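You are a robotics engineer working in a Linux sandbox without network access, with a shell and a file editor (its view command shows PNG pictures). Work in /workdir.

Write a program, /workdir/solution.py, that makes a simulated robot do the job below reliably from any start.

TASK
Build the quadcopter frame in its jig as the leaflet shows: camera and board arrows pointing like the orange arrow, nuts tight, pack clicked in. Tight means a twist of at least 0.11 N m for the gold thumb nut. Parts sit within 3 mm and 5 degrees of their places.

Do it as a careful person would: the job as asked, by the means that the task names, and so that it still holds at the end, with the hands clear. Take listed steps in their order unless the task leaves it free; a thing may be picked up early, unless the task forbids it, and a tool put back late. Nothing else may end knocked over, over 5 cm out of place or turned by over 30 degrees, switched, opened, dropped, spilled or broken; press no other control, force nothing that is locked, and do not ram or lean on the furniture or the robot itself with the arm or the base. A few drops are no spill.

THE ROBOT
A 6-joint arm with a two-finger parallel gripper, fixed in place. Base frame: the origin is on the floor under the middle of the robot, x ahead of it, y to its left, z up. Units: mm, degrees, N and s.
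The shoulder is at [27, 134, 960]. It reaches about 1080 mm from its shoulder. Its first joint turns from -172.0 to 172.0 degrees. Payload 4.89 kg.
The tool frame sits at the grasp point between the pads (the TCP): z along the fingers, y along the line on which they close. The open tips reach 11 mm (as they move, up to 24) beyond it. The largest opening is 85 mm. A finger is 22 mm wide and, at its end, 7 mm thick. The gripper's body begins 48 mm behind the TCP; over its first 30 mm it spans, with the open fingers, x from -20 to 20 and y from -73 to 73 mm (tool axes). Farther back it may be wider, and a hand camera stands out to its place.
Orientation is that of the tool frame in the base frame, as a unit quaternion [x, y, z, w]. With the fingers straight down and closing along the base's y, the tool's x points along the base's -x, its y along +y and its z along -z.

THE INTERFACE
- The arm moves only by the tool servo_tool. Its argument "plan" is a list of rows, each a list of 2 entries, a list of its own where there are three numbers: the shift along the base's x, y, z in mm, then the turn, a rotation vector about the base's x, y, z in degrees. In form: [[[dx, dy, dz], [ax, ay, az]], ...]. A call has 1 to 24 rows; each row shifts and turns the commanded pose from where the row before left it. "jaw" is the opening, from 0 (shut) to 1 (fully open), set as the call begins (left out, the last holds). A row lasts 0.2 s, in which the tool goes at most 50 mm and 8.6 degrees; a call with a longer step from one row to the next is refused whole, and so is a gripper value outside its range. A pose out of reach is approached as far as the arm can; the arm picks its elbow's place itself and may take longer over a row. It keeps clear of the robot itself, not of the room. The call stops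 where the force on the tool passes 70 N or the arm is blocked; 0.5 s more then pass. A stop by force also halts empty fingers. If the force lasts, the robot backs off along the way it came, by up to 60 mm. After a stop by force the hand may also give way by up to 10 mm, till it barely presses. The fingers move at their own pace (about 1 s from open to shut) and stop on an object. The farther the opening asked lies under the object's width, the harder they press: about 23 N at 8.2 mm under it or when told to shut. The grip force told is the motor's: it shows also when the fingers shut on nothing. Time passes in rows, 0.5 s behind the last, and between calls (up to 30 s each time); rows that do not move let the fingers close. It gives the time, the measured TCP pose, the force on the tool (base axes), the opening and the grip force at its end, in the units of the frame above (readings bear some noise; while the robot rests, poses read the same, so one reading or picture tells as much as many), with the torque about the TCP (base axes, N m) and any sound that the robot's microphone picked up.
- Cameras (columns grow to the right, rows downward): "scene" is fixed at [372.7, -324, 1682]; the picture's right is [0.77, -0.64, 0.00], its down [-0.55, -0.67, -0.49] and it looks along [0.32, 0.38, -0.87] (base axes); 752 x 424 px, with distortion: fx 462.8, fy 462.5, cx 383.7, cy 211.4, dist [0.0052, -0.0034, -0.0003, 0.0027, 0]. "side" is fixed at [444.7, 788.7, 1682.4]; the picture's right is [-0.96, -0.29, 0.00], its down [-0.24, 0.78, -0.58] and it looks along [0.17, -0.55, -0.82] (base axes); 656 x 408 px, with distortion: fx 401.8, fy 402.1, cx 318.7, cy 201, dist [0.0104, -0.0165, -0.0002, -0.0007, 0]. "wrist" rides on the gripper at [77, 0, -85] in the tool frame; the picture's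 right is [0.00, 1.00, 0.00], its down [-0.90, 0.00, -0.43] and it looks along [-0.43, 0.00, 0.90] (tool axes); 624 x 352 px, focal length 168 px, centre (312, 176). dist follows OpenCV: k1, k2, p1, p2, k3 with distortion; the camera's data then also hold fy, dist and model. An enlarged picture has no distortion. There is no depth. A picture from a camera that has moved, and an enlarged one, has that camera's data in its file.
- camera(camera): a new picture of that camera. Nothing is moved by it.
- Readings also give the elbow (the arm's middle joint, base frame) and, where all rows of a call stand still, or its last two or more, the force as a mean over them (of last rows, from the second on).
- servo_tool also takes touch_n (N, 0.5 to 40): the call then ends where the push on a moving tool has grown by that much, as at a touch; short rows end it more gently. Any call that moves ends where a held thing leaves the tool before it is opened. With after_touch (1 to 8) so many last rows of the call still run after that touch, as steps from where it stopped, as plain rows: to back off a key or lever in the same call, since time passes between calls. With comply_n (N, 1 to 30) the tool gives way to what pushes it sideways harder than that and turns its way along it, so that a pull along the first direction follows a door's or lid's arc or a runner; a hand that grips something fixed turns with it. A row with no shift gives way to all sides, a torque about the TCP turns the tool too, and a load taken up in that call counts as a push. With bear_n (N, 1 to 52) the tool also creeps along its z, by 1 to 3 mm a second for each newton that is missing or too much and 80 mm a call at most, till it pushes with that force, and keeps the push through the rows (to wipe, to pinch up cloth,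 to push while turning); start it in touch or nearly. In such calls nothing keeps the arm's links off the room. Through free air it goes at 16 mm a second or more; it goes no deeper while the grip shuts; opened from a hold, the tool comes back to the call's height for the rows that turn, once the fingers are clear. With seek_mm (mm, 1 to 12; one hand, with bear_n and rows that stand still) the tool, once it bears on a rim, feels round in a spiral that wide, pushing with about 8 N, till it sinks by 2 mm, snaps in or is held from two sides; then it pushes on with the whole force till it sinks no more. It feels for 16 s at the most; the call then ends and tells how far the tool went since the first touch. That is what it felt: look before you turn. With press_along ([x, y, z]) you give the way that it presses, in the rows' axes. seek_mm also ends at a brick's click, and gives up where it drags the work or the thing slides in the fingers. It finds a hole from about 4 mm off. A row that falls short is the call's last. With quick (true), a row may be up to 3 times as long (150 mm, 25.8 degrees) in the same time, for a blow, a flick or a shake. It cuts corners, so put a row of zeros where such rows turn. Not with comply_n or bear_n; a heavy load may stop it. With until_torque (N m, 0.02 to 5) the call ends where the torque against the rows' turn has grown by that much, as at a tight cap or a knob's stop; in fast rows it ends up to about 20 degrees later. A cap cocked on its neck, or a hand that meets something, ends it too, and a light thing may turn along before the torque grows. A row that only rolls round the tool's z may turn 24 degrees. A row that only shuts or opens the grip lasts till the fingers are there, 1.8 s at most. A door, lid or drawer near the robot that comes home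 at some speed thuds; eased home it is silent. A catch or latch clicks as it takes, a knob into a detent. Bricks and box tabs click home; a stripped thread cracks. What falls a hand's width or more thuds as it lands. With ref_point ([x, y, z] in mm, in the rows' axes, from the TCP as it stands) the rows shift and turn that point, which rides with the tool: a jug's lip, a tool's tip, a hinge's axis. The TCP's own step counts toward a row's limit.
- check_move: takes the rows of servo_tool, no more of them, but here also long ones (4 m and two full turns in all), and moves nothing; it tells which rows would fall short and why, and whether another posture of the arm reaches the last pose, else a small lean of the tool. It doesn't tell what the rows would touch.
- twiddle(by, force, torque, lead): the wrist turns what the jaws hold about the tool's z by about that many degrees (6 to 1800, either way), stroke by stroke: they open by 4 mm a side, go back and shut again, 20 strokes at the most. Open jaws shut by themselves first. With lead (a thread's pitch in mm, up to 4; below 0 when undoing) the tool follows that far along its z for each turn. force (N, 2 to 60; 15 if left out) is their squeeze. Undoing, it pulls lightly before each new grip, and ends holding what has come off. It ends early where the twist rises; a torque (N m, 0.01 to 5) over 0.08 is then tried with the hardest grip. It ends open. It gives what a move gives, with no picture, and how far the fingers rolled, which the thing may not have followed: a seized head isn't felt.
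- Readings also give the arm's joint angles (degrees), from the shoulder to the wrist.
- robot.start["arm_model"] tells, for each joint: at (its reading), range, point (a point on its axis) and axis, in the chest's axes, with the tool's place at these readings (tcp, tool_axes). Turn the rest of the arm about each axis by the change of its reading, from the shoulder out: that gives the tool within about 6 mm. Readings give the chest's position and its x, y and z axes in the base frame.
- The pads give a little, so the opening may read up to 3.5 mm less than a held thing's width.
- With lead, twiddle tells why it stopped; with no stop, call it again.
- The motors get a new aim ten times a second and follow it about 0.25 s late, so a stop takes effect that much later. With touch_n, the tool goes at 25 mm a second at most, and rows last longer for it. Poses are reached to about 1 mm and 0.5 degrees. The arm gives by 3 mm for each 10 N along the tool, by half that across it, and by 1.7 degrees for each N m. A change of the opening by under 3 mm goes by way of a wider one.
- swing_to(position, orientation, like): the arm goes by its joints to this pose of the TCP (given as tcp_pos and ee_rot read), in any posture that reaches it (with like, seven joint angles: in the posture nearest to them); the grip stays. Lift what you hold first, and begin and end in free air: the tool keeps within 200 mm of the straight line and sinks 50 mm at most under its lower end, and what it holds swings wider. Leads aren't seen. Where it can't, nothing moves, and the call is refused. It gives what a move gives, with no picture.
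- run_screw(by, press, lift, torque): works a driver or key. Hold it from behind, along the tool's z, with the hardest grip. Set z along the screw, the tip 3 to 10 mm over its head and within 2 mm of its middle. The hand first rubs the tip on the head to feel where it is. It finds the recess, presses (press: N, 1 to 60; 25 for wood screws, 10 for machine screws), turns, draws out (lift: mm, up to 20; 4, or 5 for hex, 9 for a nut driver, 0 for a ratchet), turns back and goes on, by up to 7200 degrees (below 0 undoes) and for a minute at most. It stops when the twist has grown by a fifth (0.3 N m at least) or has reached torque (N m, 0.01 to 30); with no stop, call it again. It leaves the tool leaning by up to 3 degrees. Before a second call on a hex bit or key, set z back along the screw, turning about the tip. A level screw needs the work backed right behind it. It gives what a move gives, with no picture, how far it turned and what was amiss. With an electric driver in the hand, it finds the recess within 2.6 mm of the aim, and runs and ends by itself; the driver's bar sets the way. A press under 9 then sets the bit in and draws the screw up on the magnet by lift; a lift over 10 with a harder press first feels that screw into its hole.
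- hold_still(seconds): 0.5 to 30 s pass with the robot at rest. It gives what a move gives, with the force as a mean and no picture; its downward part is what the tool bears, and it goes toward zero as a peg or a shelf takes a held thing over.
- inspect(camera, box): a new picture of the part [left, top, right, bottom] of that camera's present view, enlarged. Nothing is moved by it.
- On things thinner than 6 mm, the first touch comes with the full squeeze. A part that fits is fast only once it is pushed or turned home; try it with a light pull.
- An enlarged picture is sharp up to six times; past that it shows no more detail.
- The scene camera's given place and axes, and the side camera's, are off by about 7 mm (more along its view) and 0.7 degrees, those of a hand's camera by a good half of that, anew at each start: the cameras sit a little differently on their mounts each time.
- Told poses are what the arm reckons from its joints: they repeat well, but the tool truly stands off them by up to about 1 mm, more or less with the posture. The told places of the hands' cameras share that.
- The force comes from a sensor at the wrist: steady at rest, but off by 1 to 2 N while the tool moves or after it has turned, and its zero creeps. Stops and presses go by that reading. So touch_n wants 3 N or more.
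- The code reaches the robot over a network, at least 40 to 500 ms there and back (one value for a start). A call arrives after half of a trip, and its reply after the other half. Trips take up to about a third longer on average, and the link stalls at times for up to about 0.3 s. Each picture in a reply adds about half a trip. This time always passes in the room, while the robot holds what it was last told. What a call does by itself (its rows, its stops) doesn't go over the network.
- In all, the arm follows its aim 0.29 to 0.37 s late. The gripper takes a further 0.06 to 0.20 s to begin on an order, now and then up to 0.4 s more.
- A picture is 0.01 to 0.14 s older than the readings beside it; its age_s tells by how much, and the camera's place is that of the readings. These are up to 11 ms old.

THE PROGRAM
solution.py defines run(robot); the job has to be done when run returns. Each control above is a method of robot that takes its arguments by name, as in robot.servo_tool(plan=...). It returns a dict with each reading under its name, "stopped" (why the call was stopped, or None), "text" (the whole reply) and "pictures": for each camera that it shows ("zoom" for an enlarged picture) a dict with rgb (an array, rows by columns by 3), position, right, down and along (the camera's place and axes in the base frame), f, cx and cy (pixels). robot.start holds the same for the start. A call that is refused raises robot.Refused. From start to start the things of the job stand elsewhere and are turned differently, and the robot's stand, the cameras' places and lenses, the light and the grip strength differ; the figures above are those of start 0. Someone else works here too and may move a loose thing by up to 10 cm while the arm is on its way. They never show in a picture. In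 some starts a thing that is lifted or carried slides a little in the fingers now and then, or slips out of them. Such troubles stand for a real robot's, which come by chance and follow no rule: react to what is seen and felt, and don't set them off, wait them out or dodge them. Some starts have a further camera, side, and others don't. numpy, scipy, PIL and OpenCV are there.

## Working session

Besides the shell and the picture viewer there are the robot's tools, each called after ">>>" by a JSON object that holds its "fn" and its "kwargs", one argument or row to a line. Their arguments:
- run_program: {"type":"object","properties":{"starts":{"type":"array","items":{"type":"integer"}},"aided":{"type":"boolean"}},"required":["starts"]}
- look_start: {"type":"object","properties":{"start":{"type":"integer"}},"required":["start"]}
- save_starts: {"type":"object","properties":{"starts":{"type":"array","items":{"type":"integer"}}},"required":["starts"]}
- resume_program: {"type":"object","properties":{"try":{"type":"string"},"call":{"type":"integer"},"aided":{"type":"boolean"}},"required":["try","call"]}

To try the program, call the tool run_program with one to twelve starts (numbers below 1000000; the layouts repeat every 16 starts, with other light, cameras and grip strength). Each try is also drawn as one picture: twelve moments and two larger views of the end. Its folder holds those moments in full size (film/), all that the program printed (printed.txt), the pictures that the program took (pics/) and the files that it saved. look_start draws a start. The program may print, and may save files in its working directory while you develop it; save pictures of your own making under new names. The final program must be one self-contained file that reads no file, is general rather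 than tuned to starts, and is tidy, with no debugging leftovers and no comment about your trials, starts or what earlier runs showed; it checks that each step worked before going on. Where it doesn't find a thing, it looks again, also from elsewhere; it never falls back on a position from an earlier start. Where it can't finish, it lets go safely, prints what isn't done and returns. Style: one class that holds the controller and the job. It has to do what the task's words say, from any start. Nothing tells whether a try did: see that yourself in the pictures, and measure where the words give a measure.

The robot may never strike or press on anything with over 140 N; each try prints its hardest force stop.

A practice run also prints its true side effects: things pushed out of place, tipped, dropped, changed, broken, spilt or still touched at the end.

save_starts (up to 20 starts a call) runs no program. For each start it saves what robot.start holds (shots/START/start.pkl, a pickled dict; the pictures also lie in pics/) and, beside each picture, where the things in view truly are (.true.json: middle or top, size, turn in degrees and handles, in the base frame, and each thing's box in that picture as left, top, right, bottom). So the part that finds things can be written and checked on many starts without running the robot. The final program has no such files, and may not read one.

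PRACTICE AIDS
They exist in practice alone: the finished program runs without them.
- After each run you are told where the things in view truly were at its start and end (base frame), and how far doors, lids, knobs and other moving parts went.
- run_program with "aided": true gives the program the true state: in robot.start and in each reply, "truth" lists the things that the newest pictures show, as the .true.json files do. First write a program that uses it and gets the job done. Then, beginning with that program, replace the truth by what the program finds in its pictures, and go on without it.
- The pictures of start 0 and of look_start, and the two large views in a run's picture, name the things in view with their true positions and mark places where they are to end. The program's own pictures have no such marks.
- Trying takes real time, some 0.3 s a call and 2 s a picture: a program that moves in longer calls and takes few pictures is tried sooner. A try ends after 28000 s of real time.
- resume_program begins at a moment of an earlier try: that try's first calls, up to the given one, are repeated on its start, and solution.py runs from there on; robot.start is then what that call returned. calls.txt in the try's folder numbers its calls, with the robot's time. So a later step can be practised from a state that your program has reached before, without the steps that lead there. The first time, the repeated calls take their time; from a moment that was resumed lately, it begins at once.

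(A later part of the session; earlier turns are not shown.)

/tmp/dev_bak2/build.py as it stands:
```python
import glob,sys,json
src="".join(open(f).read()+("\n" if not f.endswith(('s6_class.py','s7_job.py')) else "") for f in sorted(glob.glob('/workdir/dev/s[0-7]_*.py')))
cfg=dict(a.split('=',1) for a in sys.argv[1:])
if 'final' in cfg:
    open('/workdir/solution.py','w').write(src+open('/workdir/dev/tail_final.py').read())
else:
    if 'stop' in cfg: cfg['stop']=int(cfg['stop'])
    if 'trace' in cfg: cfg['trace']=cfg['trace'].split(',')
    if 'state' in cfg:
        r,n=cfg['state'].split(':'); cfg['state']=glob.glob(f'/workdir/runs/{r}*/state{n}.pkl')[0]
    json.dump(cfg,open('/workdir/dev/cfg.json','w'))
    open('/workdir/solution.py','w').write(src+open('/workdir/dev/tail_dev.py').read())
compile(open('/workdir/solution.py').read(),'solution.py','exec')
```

```bash
cd /workdir; awk '$1>=300' runs/022_start239/log.txt | grep -v "^ *File\|^    [a-z~]" | cut -c1-330 | head -30; for d in runs/02[012]*; do echo -n "$(basename $d) "; grep "frame <" $d/log.txt | sed 's/.*>//' | tr -d '\n'; grep -m1 -B30 "frame <" $d/log.txt | grep -o "first touch: [^/]*" | tr -d '\n'; grep -m1 "pick <bottom.*True" $d/log.txt | grep -o "plan w[0-9.]*"; done
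```

```text
 302  660.4     see_held -> <..> [[37.46  0.27 24.6 ] [   0.8 -180.    -0.2]]
 302  660.4   pick <arm [673.7 417.9 759.3] yaw 120 tilt 0> <plan w15.6 at[37.  0. 27.] pitch0 d2.2 gap7 c0.7> -> True
 304  665.4     see_held -> <..> [[37.29  0.32 25.05] [ -0.8 179.7   0.3]]
 304  665.4     line up [[ 0.84  0.03 -0.53] [ 0.1 -0.4  0.1]]
 306  668.1     see_held -> <..> [[37.24  0.36 25.43] [ -0.8 179.4   0.2]]
 306  668.1     line up [[-0.32 -0.18 -0.25] [-0.3 -0.2  0.1]]
 307  674.3     * servo_tool {'touch_n': 5.0} z783.60 F [0.  0.1 0.7] M [-0.03  0.    0.02] w 16.00 | stopped in row 21: TOUCH
 307  674.3     inserted 0.17
 307  674.3   insert [[844.14  49.65 758.65] [  0.1   0.2 134.9]] 33 -> True
 311  679.4   in place <fit 0.54 m0.00 seen477 [[845.22  49.44 759.46] [ -0.5  -0.2 135. ]]> [[-0.91 -0.61  0.81] [-0.5  0.3  0.1]]
 311  679.4 fit_part arm [[0. 0. 3.] [  -0.   -0. -135.]] 33 -> None
 311  679.4 CHECKPOINT 311 done 4 cpu 70
 311  679.4   loose_ones arm -> (<arm [1007.5  431.   758.6] yaw -42 tilt 1>)
 312  686.3     * servo_tool {} z893.80 F [ 2.  12.3  2.6] M [-1.57  0.39 -0.34] w 85.30 | 
 313  692.2     * servo_tool {} z831.10 F [ 0.  23.   4.8] M [-1.89  0.46 -1.57] w 85.30 | 
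 314  693.9     * servo_tool {} z804.80 F [-0.3 23.6  4.5] M [-1.91  0.39 -1.65] w 85.30 | mean force: [-0.14, 23.36, 4.62] / the forearm leant on something, up to 20 N
 316  697.8     * servo_tool {} z828.70 F [ 0.  23.4  4.9] M [-1.89  0.49 -1.68] w 85.30 | mean force: [0.51, 23.26, 4.87] / the forearm leant on something, up to 75 N / hardest press of base, trunk or arm so far: 73 N / stops so far: 1 / stopped in row 8: the arm was blocked (forearm on something outside); the commanded pose is
 317  699.6     * servo_tool {} z864.00 F [ 0.  23.1  4.3] M [-1.81  0.43 -1.66] w 85.30 | hardest press of base, trunk or arm so far: 73 N / stops so far: 1
 318  702.5     * servo_tool {} z828.80 F [-0.2 23.1  4.6] M [-1.82  0.45 -1.67] w 85.30 | mean force: [-0.17, 23.37, 5.32] / the forearm leant on something, up to 73 N / hardest press of base, trunk or arm so far: 73 N / stops so far: 2 / stopped in row 6: the arm was blocked (forearm on something outside); the commanded pose i
 319  704.4     * servo_tool {} z864.20 F [-0.2 23.1  4.3] M [-1.77  0.41 -1.69] w 85.30 | hardest press of base, trunk or arm so far: 73 N / stops so far: 2
 319  704.4 Traceback (most recent call last):
                                                                   ~~~~~~~~~~~~^^^^^^^
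           ~~~~~~~~~~~^^^^^^^^^^^^^^^^^^^^^^^^^^^^^^^^^^^^^^^^^^^^^^^^^^^^^^^^^^^^^
       ~~~~~~~~~~~~^^^^^^^^^^^^^
RuntimeError: the arm's way is blocked
 320  706.3 * servo_tool {} z940.00 F [ 0.6 23.6  4.3] M [-1.82  0.49 -1.62] w 85.30 | hardest press of base, trunk or arm so far: 73 N / stops so far: 2
020_start219  [[-0.2   0.27  2.58] [ 0.4  0.  -0.6]] [[-0.3  -0.42  0.14] [ 0.2 -0.  -0. ]]plan w33.5
021_start14  [[-0.25  0.35 -0.08] [ 0.2  0.1 -0.1]]plan w56
021_start211  [[-0.67 -0.11  0.16] [ 0.2  0.1 -0.1]]plan w56
021_start212  [[-0.45  0.02 -0.17] [ 0.2  0.1 -0.2]]plan w56
021_start214  [[ 0.47 -0.47  0.03] [ 0.2 -0.2  0. ]]first touch: [0.4, -0.4, -3.3] plan w33.5
021_start215  [[-0.07 -0.1  -0.02] [-0.2  0.  -0.2]]plan w33.5
021_start217  [[ 0.09  0.07 -0.09] [-0.1  0.1  0.1]]plan w33.5
021_start219  [[-0.05  0.18  0.12] [ 0.1 -0.  -0.2]]plan w33.5
021_start223  [[ 0.12  0.19 -0.51] [ 0.2 -0.2 -0.1]]plan w56
022_start209  [[-0.55  0.16 -0.35] [-0.1  0.1 -0.3]]first touch: [0.6, 0.9, -5.1] plan w56
022_start210  [[ 0.54  0.07 -0.25] [ 0.1 -0.2  0.4]]first touch: [-0.3, 0.8, -2.8] plan w56
022_start216  [[ 0.27 -0.41 -0.43] [ 0.  -0.1  0. ]]first touch: [0.9, 0.1, -4.0] plan w56
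022_start218  [[ 0.07  0.34 -0.26] [-0.   0.1  0.1]]plan w33.5
022_start221  [[-0.09  0.14  0.03] [ 0.2  0.1 -0.1]]plan w56
022_start227  [[ 0.29  0.56 -0.24] [ 0.2 -0.2 -0. ]]first touch: [-0.9, 0.7, -4.4] plan w56
022_start235  [[-0.38 -0.14 -0.18] [ 0.1  0.1 -0. ]]plan w33.5
022_start239  [[-0.23  0.08 -0.06] [ 0.2  0.1 -0.1]]plan w56
```

```bash
cd /workdir; for r in 235 239; do awk '$1<=235' runs/022_start$r/log.txt | grep "recognised\|examine <arm" | sed 's/\[\[.*\]\]//' | cut -c1-300 | head -24; echo; done
```

```text
  47   73.2 recognised <leaflet [1127.8  -15.4  870.2] yaw -92 tilt 0> <board tray [ 848.6 -293.4  753.1] yaw -90 tilt 0>
  47   73.2 recognised <arm tray [829.9 277.4 748.1] yaw -89 tilt 0> <plate tray [653.3  -8.1 749.1] yaw 90 tilt 0>
  47   73.2 recognised <clamp [ 915.3 -205.6  759.7] yaw 90 tilt 0> <purple [ 835.5 -381.4  758.6] yaw -90 tilt 1> <camera [ 855.9 -269.7  762.3] yaw 174 tilt 0> <pack [1018.6 -360.5  754.9] yaw 29 tilt 4> <aerial [ 840.1 -465.9  749.7] yaw 137 tilt 36> <blue [ 915.1 -298.6  758.9] yaw 0 tilt 0> <cl
  47   73.2 recognised <nut [993.8  33.8 745.3] yaw 130 tilt 3> <nut [ 792.9 -133.2  745.4] yaw -179 tilt 1> <nut [ 656.6 -261.3  745.2] yaw -77 tilt 3> <nut [ 749.5 -366.6  751.2] yaw 78 tilt 2> <arm [919.4 200.  765.5] yaw 125 tilt 1>? <arm [909.3 406.3 765.6] yaw 106 tilt 7>? <arm [814.8 376.9 77
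  51   98.2 examine <arm [919.4 200.  765.5] yaw 125 tilt 1>  -> True <arm [919.3 199.6 765.7] yaw 125 tilt 0>
  59  109.6 examine <arm [759.4 253.9 770.1] yaw -176 tilt 8>  -> True <arm [759.5 253.6 770. ] yaw -176 tilt 9>
  63  116.9 examine <arm [909.3 406.3 765.6] yaw 106 tilt 7>  -> True <arm [909.5 406.3 766.4] yaw 106 tilt 7>
  67  121.9 examine <arm [814.8 376.9 773.7] yaw -45 tilt 9>  -> False <arm [814.8 376.9 773.7] yaw -45 tilt 9>
  67  121.9 recognised <arm [603.1 243.3 758. ] yaw -90 tilt 106>?
  71  133.8 examine <arm [603.1 243.3 758. ] yaw -90 tilt 106>  -> False <arm [603.1 243.3 758. ] yaw -90 tilt 106>
  71  133.8 recognised <arm [681.2 117.5 743.8] yaw 90 tilt 94>?
  75  146.1 examine <arm [681.2 117.5 743.8] yaw 90 tilt 94>  -> False <arm [681.2 117.5 743.8] yaw 90 tilt 94>
  75  146.1 recognised <arm [708.4 312.8 754. ] yaw -90 tilt 98>?
  79  157.6 examine <arm [708.4 312.8 754. ] yaw -90 tilt 98>  -> False <arm [708.4 312.8 754. ] yaw -90 tilt 98>
 106  218.6 recognised <arm [681.4  64.1 748.9] yaw 89 tilt 54>?
 110  228.3 examine <arm [681.4  64.1 748.9] yaw 89 tilt 54>  -> False <arm [681.4  64.1 748.9] yaw 89 tilt 54>
 110  228.3 recognised <arm [710.5 -70.4 730.4] yaw -90 tilt 127>?
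 114  239.4 examine <arm [710.5 -70.4 730.4] yaw -90 tilt 127>  -> False <arm [710.5 -70.4 730.4] yaw -90 tilt 127>
 114  239.4 recognised <arm [837.1 155.2 756.3] yaw 1 tilt 53>?
 118  250.1 examine <arm [837.1 155.2 756.3] yaw 1 tilt 53>  -> False <arm [837.1 155.2 756.3] yaw 1 tilt 53>
 118  250.1 recognised <arm [ 811.4 -164.6  755.1] yaw -178 tilt 53>?
 122  260.7 examine <arm [ 811.4 -164.6  755.1] yaw -178 tilt 53>  -> False <arm [ 811.4 -164.6  755.1] yaw -178 tilt 53>
 158  333.8   examine <arm [919.3 199.6 765.7] yaw 125 tilt 0>  -> True <arm [919.3 199.8 765.5] yaw 125 tilt 0>
 178  372.5   examine <arm [759.5 253.6 770. ] yaw -176 tilt 9>  -> True <arm [759.4 253.6 770. ] yaw -176 tilt 9>

  47   80.5 recognised <leaflet [1085.2    2.4  870.1] yaw -85 tilt 0> <board tray [ 847.2 -240.2  753. ] yaw -90 tilt 0>
  47   80.5 recognised <arm tray [844.3 339.3 748. ] yaw -90 tilt 0> <plate tray [643.6  10.9 749. ] yaw -89 tilt 0>
  47   80.5 recognised <clamp [ 914.6 -152.4  759.2] yaw 90 tilt 0> <pack [ 642.5 -360.   755.4] yaw 93 tilt 2> <purple [ 834.3 -328.6  758.8] yaw -90 tilt 1> <green [ 914.2 -328.3  758.7] yaw 90 tilt 0> <blue [ 914.3 -245.4  758.4] yaw -0 tilt 1>? <aerial [ 786.1 -188.   753.8] yaw -123 tilt 33>? <
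  47   80.5 recognised <nut [1018.7 -314.4  745.3] yaw 131 tilt 5> <nut [940.1  94.  751.1] yaw -0 tilt 4>? <arm [932.2 435.9 767.2] yaw -35 tilt 10>? <arm [725.8 381.9 759.2] yaw -90 tilt 3>? <nut [ 740.  -378.2  751. ] yaw 103 tilt 5>? <nut [ 970.6 -228.7  745.4] yaw 101 tilt 21>? <arm [ 708.4 -10
  67  136.9 examine <arm [ 708.4 -106.3  748.8] yaw 91 tilt 88>  -> False <arm [ 708.4 -106.3  748.8] yaw 91 tilt 88>
  87  172.1 examine <arm [731.4 260.4 762.1] yaw -85 tilt 20>  -> False <arm [731.4 260.4 762.1] yaw -85 tilt 20>
  91  178.8 examine <arm [725.8 381.9 759.2] yaw -90 tilt 3>  -> True <arm [726.9 381.5 759.1] yaw -90 tilt 0>
  95  186.1 examine <arm [932.2 435.9 767.2] yaw -35 tilt 10>  -> True <arm [931.9 435.7 768.3] yaw -35 tilt 10>
  95  186.1 recognised <arm [668.9 142.3 743.6] yaw -89 tilt 91>? <arm [669.4 115.4 741.3] yaw -89 tilt 90>?
  99  198.6 examine <arm [669.4 115.4 741.3] yaw -89 tilt 90>  -> False <arm [669.4 115.4 741.3] yaw -89 tilt 90>
 103  205.9 examine <arm [668.9 142.3 743.6] yaw -89 tilt 91>  -> False <arm [668.9 142.3 743.6] yaw -89 tilt 91>
 103  205.9 recognised <arm [838.3 250.9 772.5] yaw 120 tilt 6>? <arm [705.6   1.5 756.6] yaw -89 tilt 88>?
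 107  218.4 examine <arm [705.6   1.5 756.6] yaw -89 tilt 88>  -> False <arm [705.6   1.5 756.6] yaw -89 tilt 88>
 111  225.9 examine <arm [838.3 250.9 772.5] yaw 120 tilt 6>  -> True <arm [839.9 251.3 770.2] yaw 122 tilt 7>
 111  225.9 recognised <arm [737.4 176.5 764. ] yaw 96 tilt 2>?
 115  237.2 examine <arm [737.4 176.5 764. ] yaw 96 tilt 2>  -> True <arm [736.4 176.2 763.8] yaw 92 tilt 18>
 164  356.8   examine <arm [736.4 176.2 763.8] yaw 92 tilt 18>  -> True <arm [736.1 176.5 764.3] yaw 92 tilt 18>
 212  463.8   examine <arm [674.2 449.9 759.7] yaw 60 tilt 0>  -> True <arm [673.3 449.3 759.1] yaw 61 tilt 0>
 233  507.6   examine <arm [931.9 435.7 768.3] yaw -35 tilt 10>  -> False <arm [931.9 435.7 768.3] yaw -35 tilt 10>
```

```bash
cd /workdir/dev; wc -l s*.py tail*.py build.py lib.py; cat build.py; cat lib.py; ls /workdir/runs | tail -20
```

```text
    9 s0_head.py
   70 s1_geom.py
  300 s2_shape.py
  177 s3_see.py
  172 s4_find.py
  131 s5_hand.py
  562 s6_class.py
  213 s7_job.py
   27 sm.py
    7 sv.py
  129 tail_dev.py
    4 tail_final.py
   16 build.py
   99 lib.py
 1916 total
import glob,sys,json,re
src="".join(open(f).read()+("\n" if not f.endswith(('s6_class.py','s7_job.py')) else "") for f in sorted(glob.glob('/workdir/dev/s[0-7]_*.py')))
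cfg=dict(a.split('=',1) for a in sys.argv[1:])
if 'final' in cfg:
    src=src[:src.index("\n    def note(self")]
    src="".join(l for l in src.splitlines(True) if not re.match(r"\s*self\.(note|checkpoint)\(",l))
    src=src.replace("STEPS[self.done:]:\n            self.fit_part","STEPS:\n            self.fit_part")
    open('/workdir/solution.py','w').write(src+open('/workdir/dev/tail_final.py').read())
else:
    if 'stop' in cfg: cfg['stop']=int(cfg['stop'])
    if 'trace' in cfg: cfg['trace']=cfg['trace'].split(',')
    if 'exp' in cfg: cfg['exp']=open(cfg['exp']).read()
    if 'state' in cfg:
        r,n=cfg['state'].split(':'); cfg['state']=open(glob.glob(f'/workdir/runs/{r}*/state{n}.pkl')[0],'rb').read().hex()
    open('/workdir/solution.py','w').write(src+open('/workdir/dev/tail_dev.py').read().replace('__CFG__',repr(cfg)))
compile(open('/workdir/solution.py').read(),'solution.py','exec')
import sys,os,json,glob,time,pickle
sys.path.insert(0,'/workdir/dev')
import u as U
PAR=json.load(open('/workdir/dev/par.json')) if os.path.exists('/workdir/dev/par.json') else {}
USED={}
def P(name,default):
    USED[name]=PAR.get(name,default); return USED[name]
for _f in sorted(glob.glob('/workdir/dev/s[0-5]_*.py')): exec(compile(open(_f).read(),_f,'exec'))
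exec(compile(open('/workdir/dev/s6_class.py').read()+open('/workdir/dev/s7_job.py').read(),'/workdir/dev/s6_class.py','exec'))
def told(p):
    C=np.array([p['right'],p['down'],p['along']]).T; u_,_,vt=np.linalg.svd(C); return pose(p['position'],u_@vt)
def vw(p,x=np.zeros(6)):
    v=make_view(p['rgb'],told(p)@pose(x[:3],x[3:]),p['f'],p['cx'],p['cy']); v.told=told(p); return v
def draw(view,items,scale=1,others=None):
    im=cv2.resize(view.rgb,None,fx=scale,fy=scale,interpolation=cv2.INTER_CUBIC)
    for form,T in items:
        r,pts,px,n,w=outline_in(view,form,T,others)
        for p,nn in zip(px*scale-.5,n):
            t=np.array([nn[1],-nn[0]])*.8
            cv2.line(im,tuple(((p-t)*16).astype(int)),tuple(((p+t)*16).astype(int)),(0,255,0),1,cv2.LINE_AA,4)
    return im
def crop(view,form,T,scale=2,pad=8):
    im=draw(view,[(form,T)],scale); px=project(view,carry(T,form.skin))*scale
    lo=np.maximum(px.min(0)-pad*scale,0).astype(int);hi=(px.max(0)+pad*scale).astype(int)
    return im[lo[1]:hi[1],lo[0]:hi[0]]
def tile(ims,path,W=1500):
    rows=[];cur=[];w=0
    for i in ims:
        if i.size==0: continue
        if cur and w+i.shape[1]>W: rows.append(cur);cur=[];w=0
        cur.append(i);w+=i.shape[1]
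    rows.append(cur);W=max(sum(i.shape[1] for i in r) for r in rows)
    g=np.zeros((sum(max(i.shape[0] for i in r) for r in rows),W,3),np.uint8);y=0
    for r in rows:
        x=0
        for i in r: g[y:y+i.shape[0],x:x+i.shape[1]]=i;x+=i.shape[1]
        y+=max(i.shape[0] for i in r)
    cv2.imwrite(path,g[:,:,::-1])
np.set_printoptions(suppress=True,linewidth=200,precision=2)
S=all_shapes()
def run_of(L): return f'012_start{16+L}' if L<4 else f'013_start{L}'
def loadL(L):
    run='/workdir/runs/'+run_of(L);G=json.load(open(run+'/log.json')); out=[]
    for e,f in zip(G,sorted(glob.glob(run+'/pics/*zoom.png'))):
        p=U.load(f); p.update(e); out.append(p)
    return out
NAMES={'studded':'bottom','motor':'arm','red':'clamp','blue s':'blue','green':'green','purple':'purple','orange':'camera','blue a':'aerial','clip':'clip','gold':'nut','yellow':'pack'}
def kind_of(n): return [v for k,v in NAMES.items() if n.startswith(k)][0]
def truthL(L):
    out={}
    for s in (L,L+16):
      for f in glob.glob(f'/workdir/shots/{s}/pics/*.true.json'):
        for t in json.load(open(f))['things']: out[t['name'],tuple(t['centre'])]=dict(t,kind=kind_of(t['name']))
    return list(out.values())
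def jig0(L):
    th=[t for t in truthL(L) if t['kind']=='clamp'][0];R=turn((0,0,th['yaw']+90));J=np.array(th['centre'])-R@[70,-202,0];J[2]=746
    return pose(J,(0,0,th['yaw']))
def calib(V,T,form,x=np.zeros(6)):
    x=x.copy()
    for span in (8,6,4,2.5,1.5,1,.7,.7):
        ms=[]
        for v in V:
            v.camera=v.told@pose(x[:3],x[3:]); m=measure(v,form,T,span)
            if m is None: continue
            g=m.J[:,:3];R=v.camera[:3,:3]
            m.J=np.c_[m.J,-g@R,-np.radians(np.cross(m.points-v.camera[:3,3],g))@R]; ms.append(m)
        m=joined(ms);K=np.diag(1/np.r_[[30.]*6,[5.]*3,[1.]*3]**2)
        st,H=settle(m,m.J,span*np.array([.5,.5,.4,.33,.27,.22]),K,np.r_[np.zeros(6),-x])
        T=nudged(T,st[:6],carry(T,form.middle));x=x+st[6:]
    return x,T,np.sqrt(np.diag(np.linalg.inv(H)))
def mosaic(V,T,Sc=1.25,z=0,box=(-600,600,-320,340),grid=True):
  xs,ys=np.meshgrid(np.arange(box[0],box[1],1/Sc),np.arange(box[3],box[2],-1/Sc))
  W=carry(T,np.stack([xs,ys,0*xs+z],-1));out=np.zeros(xs.shape+(3,),np.uint8);best=np.full(xs.shape,1e9)
  for v in V:
    q=project(v,W);r=cv2.remap(v.rgb,(q-.5).astype(np.float32),None,cv2.INTER_CUBIC)
    d=np.linalg.norm(W-v.camera[:3,3],axis=-1);d[(q<1).any(-1)|(q>v.size-1).any(-1)]=2e9
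    m=d<best;out[m]=r[m];best[m]=d[m]
  if grid:
    for a in range(-600,600,grid*50):
        c=int((a-box[0])*Sc)
        if 0<=c<out.shape[1]: out[::5,c]=(255,255,0);cv2.putText(out,str(a),(c+1,10),0,.35,(255,0,255),1)
    for a in range(-300,440,grid*50):
        c=int((box[3]-a)*Sc)
        if 0<=c<out.shape[0]: out[c,::5]=(255,255,0);cv2.putText(out,str(a),(1,c-1),0,.35,(255,0,255),1)
  return out
def rundir(r): return glob.glob(f'/workdir/runs/{r}*')[0]
def loadv(r,n):
    d=pickle.load(open(f'{rundir(r)}/v{n:04d}.pkl','rb'))
    v=make_view(cv2.imdecode(d['rgb'],1),d['camera'],d['f'],*d['c'],moved_solids(d['tool'],hand_solids(d['width'])));v.tool=d['tool'];v.d=d;return v
def vnums(r): return sorted(int(os.path.basename(f)[1:5]) for f in glob.glob(rundir(r)+'/v*.pkl'))
def showv(v,scale=1,only=None):
    items=[(S[k],T) for k,T in v.d['things'] if (k in PARTS or k=='jig') and (only is None or k in only)]
    if v.d['held']: items.append((S[v.d['held'][0]],v.tool@v.d['held'][1]))
    return draw(v,items,scale)
class _R: start=dict(tcp_pos=[444,232,1001],ee_rot=[0,1,0,0],gripper_width=85)
def loads(r,n,cls=None):
    b=(cls or FrameBuilder)(_R);vars(b).update(pickle.load(open(f'{rundir(r)}/state{n}.pkl','rb')))
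    for t in b.things: t.form=b.forms[t.kind]
    return b
019_start108
019_start112
019_start115
020_start219
021_start14
021_start211
021_start212
021_start214
021_start215
021_start217
021_start219
021_start223
022_start209
022_start210
022_start216
022_start218
022_start221
022_start227
022_start235
022_start239
```

```bash
cd /workdir/dev; cat s0_head.py s1_geom.py s5_hand.py
```

```text
import itertools
import math
from types import SimpleNamespace

import cv2
import numpy as np
from scipy.spatial import ConvexHull
from scipy.spatial.transform import Rotation

# ---------------------------------------------------------------- geometry

X, Y, Z = np.eye(3)


def unit(v):
    v = np.asarray(v, float)
    return v / (np.linalg.norm(v, axis=-1, keepdims=True) + 1e-12)


def turn(vector):
    """Rotation matrix of a rotation vector in degrees."""
    return cv2.Rodrigues(np.radians(np.asarray(vector, float)))[0]


def turn_of(matrix):
    """Rotation vector, in degrees, of a rotation matrix or a pose."""
    return Rotation.from_matrix(matrix[:3, :3]).as_rotvec(degrees=True)


def pose(place=(0, 0, 0), rot=(0, 0, 0)):
    """4 x 4 pose from a place and a rotation (matrix or vector in degrees)."""
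    T = np.eye(4)
    T[:3, :3] = rot if np.ndim(rot) == 2 else turn(rot)
    T[:3, 3] = place
    return T


def inv(T):
    return pose(-T[:3, :3].T @ T[:3, 3], T[:3, :3].T)


def carry(T, points):
    return np.asarray(points, float) @ T[:3, :3].T + T[:3, 3]


def shifted(T, by):
    return pose(T[:3, 3] + by, T[:3, :3])


def nudged(T, step, about):
    """T shifted by step[:3] and turned by step[3:] about a point, in the outer axes."""
    R = turn(step[3:])
    return pose(about + step[:3] + R @ (T[:3, 3] - about), R @ T[:3, :3])


def angle(a, b):
    return math.degrees(math.acos(np.clip(unit(a) @ unit(b), -1, 1)))


def wrap(degrees):
    return (degrees + 180) % 360 - 180


def heading(v):
    return math.degrees(math.atan2(v[1], v[0]))


def swing(a, b):
    """The least rotation that takes direction a to direction b."""
    axis = np.cross(a, b)
    if np.linalg.norm(axis) < 1e-9:
        axis = np.cross(a, X if abs(unit(a)[0]) < .9 else Y)
    return turn(unit(axis) * angle(a, b))


def apart(A, B):
    """Distance and angle between two poses."""
    return np.linalg.norm(A[:3, 3] - B[:3, 3]), np.linalg.norm(turn_of(A @ inv(B)))

# ---------------------------------------------------------------- the arm and its hand

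DOWN = np.diag([-1., 1., -1.])
OPEN = 85.2
MOUNT = pose((77, 0, -85), turn((0, -25.44, 0)) @ turn((0, 0, 90)))
SHOULDER = np.array([60., 0., 960.])
FARTHEST = 1090
STEEP, STEEPEST = 47, 60


def tip(width):
    """How far the finger tips reach past the TCP at an opening."""
    return 24.5 - 13 * ((width - 10) / 75) ** 2


def lean_of(T):
    return angle(T[:3, 2], -Z)


def backed(T, by):
    return shifted(T, -by * T[:3, 2])


def posture(T):
    """The arm's first and last joint angles for a tool pose, whether it reaches it, and points along its wrist."""
    axis = T[:3, 2]
    wrist = T[:3, 3] - 242 * axis
    out = wrist - SHOULDER
    first = heading(out) - math.degrees(math.asin(133 / max(math.hypot(*out[:2]), 134)))
    side = turn(first * Z) @ Y
    link = unit(np.cross(axis, side))
    last = math.degrees(math.atan2(-np.cross(link, T[:3, 0]) @ axis, -link @ T[:3, 0]))
    knee = wrist - 100 * link
    stretch = np.linalg.norm(knee - 133 * side - SHOULDER)
    return SimpleNamespace(first=first, last=last, stretch=stretch,
                           within=250 < stretch < 806 and abs(last) < 167 and abs(axis @ side) < .87,
                           joints=np.array([wrist + 70 * axis, wrist, wrist - 45 * axis, knee, knee - 120 * side]))


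def between(A, B, step, turn_step=8.):
    """Tool poses from A to B, A left out. The hand spins the way round that its last joint allows."""
    leans, spins = [], []
    for T in (A, B):
        lean, arm = swing(-Z, T[:3, 2]), posture(T)
        leans.append(turn_of(lean))
        spins.append(arm.first - arm.last + wrap(heading(-lean.T @ T[:3, 0]) - arm.first + arm.last))
    sweep_angle = abs(spins[1] - spins[0]) + np.linalg.norm(leans[1] - leans[0])
    n = max(1, math.ceil(max(apart(A, B)[0] / step, sweep_angle / turn_step) - 1e-6))
    ways = zip(*(np.linspace(*ends, n + 1)[1:] for ends in ((A[:3, 3], B[:3, 3]), leans, spins)))
    return [pose(place, turn(lean) @ turn(spin * Z) @ DOWN) for place, lean, spin in ways]


def hand_boxes(shut, opened):
    """What the hand sweeps as it comes in and shuts: rows of x from, x to, |y| from, |y| to, front z, margin."""
    end, inner, outer = tip(shut), shut / 2 + 1.5, opened / 2
    return np.array([[-10, 10, inner, outer + 7, end, 1], [-7.5, 7.5, inner, outer + 14, end - 4, 1.5],
                     [-19, 19, inner - 2, outer + 31, end - 33, 3], [-20, 20, 0, 73, -46, 4],
                     [-42, 42, 0, 45, -85, 5], [-58, -35, 0, 20, -76, 5], [40, 97, 0, 18, -64, 5]])


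def room(T, boxes, points, floor):
    """How far the hand at pose T may advance along its z before it meets the floor or one of the points."""
    if T[2, 2] > -.3:
        return -99.
    lowest = np.minimum(boxes[:, 0] * T[2, 0], boxes[:, 1] * T[2, 0]) - boxes[:, 3] * abs(T[2, 1]) + boxes[:, 4] * T[2, 2]
    free = (T[2, 3] + lowest.min() - floor) / -T[2, 2]
    x, y, z = ((points - T[:3, 3]) @ T[:3, :3]).T
    near = (abs(x) < 105) & (abs(y) < 80) & (z > -250)
    x, y, z = x[near], abs(y[near]), z[near]
    for x0, x1, y0, y1, front, margin in boxes:
        under = (x > x0 - margin) & (x < x1 + margin) & (y >= y0) & (y < y1 + margin)
        free = min(free, z[under].min(initial=999) - front)
    high = points[points[:, 2] > floor + 90]
    if np.linalg.norm(high[:, None] - posture(T).joints, axis=2).min(initial=999) < 72:
        return -99.
    return free


def hand_solids(width):
    """The parts of the hand that stand in the wrist camera's view, in the tool frame."""
    end, half = tip(width), width / 2
    spans = [((-21, 21), (-75, 75), (-120, -46))]
    for s in (-1, 1):
        spans += [((-11, 11), (s * half, s * (half + 7)), (end - 38, end + .5)),
                  ((-8, 8), (s * (half + 7), s * (half + 14)), (end - 38, end - 4)),
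                  ((-20, 20), (s * (half - 2), s * (half + 33)), (-50, end - 35))]
    return np.array([hull(lattice(*span)) for span in spans])


def grips(spots, axes, width, depths, pitches, cost=0., fitting=True, aside=0.):
    """Tool poses, in a part's frame, that hold it across an axis with the finger tips level with a spot, or aside of it.

    depths are the least and the wished reach of the tips past that spot; only a fitting grip builds the part in.
    """
    found = []
    for spot, axis, side, pitch in itertools.product(spots, axes, (1, -1), sorted({wrap(s * p) for p in pitches for s in (1, -1)})):
        y = side * axis
        z = turn(pitch * y) @ (-X if axis[2] else -Z)
        T = pose(spot, np.c_[np.cross(y, z), y, z]) @ pose((aside, 0, -tip(width)))
        found.append(SimpleNamespace(T=T, width=width, pitch=abs(pitch), least=depths[0], depth=depths[1],
                                     fitting=fitting and abs(pitch) <= 30, cost=cost + abs(spot[0] - spots[0][0]) / 25))
    return found


def all_grips():
    slight, any_pitch, fine = (0, 12, 24, 40, 55), range(0, 181, 15), np.arange(0, 181, 7.5)
    level = [turn(a * Z) @ X for a in range(0, 180, 15)]
    plate = grips([(x, 0, 1.5) for x in (0, -10, 10, -20, 20)], [Y], 56, (.3, 5), slight, .5)
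    flat_board = grips([(0, 0, 4)], [X, Y], 40, (1, 3.5), slight)
    mount = (grips([(0, 0, 21)], [Y], 52.2, (-2, 8), any_pitch)
             + grips([(0, y, z) for y in (-23, 23) for z in (17, 25)], [X], 10.2, (0, 8), fine, 2, False)
             + grips([(0, y, 16.7) for y in (-21, 21)], [Z], 32.5, (0, 6), any_pitch, 2, False))
    nut = grips([(0, 0, 5.5)], level, 16, (-1.5, 4.3), any_pitch)
    for grip in nut:
        grip.fitting = grip.pitch == 0
    for aside in (-7, 0, 7):
        nut += grips([(0, 0, 5.5)], [Y], 16, (-1.5, 4.3), fine, .6, False, aside)
        nut += grips([(0, 0, 5.5)], [Z], 11, (-3, 4.3), any_pitch, 3, False, aside)
    return {"bottom": plate + [g for s in (-15.25, 15.25) for spot, axis in (((s, 0, 20), Y), ((0, s, 20), X))
                               for g in grips([spot], [axis], 33.5, (0, 9), (0, 15, 30), 1.2)],
            "clip": plate + grips([(0, 0, 10)], [X], 78.8, (0, 6), slight, 1)
            + [g for x in (-28, 28) for g in grips([(x, 0, 8)], [Y], 40.6, (0, 4), slight, 1.6)],
            "blue": flat_board, "green": flat_board, "purple": flat_board, "camera": mount, "aerial": mount, "nut": nut,
            "clamp": grips([(0, 0, 1.5)], [Y], 54, (.3, 4), slight) + grips([(0, 0, 1.5)], [X], 64, (.3, 4), slight, .3),
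            "arm": grips([(x, 0, 2.5) for x in (44, 37, 52, 60)], [Y], 15.6, (.3, 2.5), slight)
            + grips([(110, 0, 15)], level[::2], 28.6, (-1, 6), any_pitch, 1, False)
            + grips([(55, 0, 2.5)], [Z], 5, (0, 5), any_pitch, 2, False),
            "pack": grips([(0, 0, 18)], [Y], 34, (0, 9), any_pitch) + grips([(0, 0, 15)], [X], 72, (-4, 6), any_pitch, 1, False)
            + grips([(x, 0, 15) for x in (0, -20, 20)], [Z], 30, (-4, 6), any_pitch, 1, False)
            + [g for x in (-20, 20) for g in grips([(x, 0, 17)], [Y], 34, (0, 9), any_pitch, 1.2, False)]}
```

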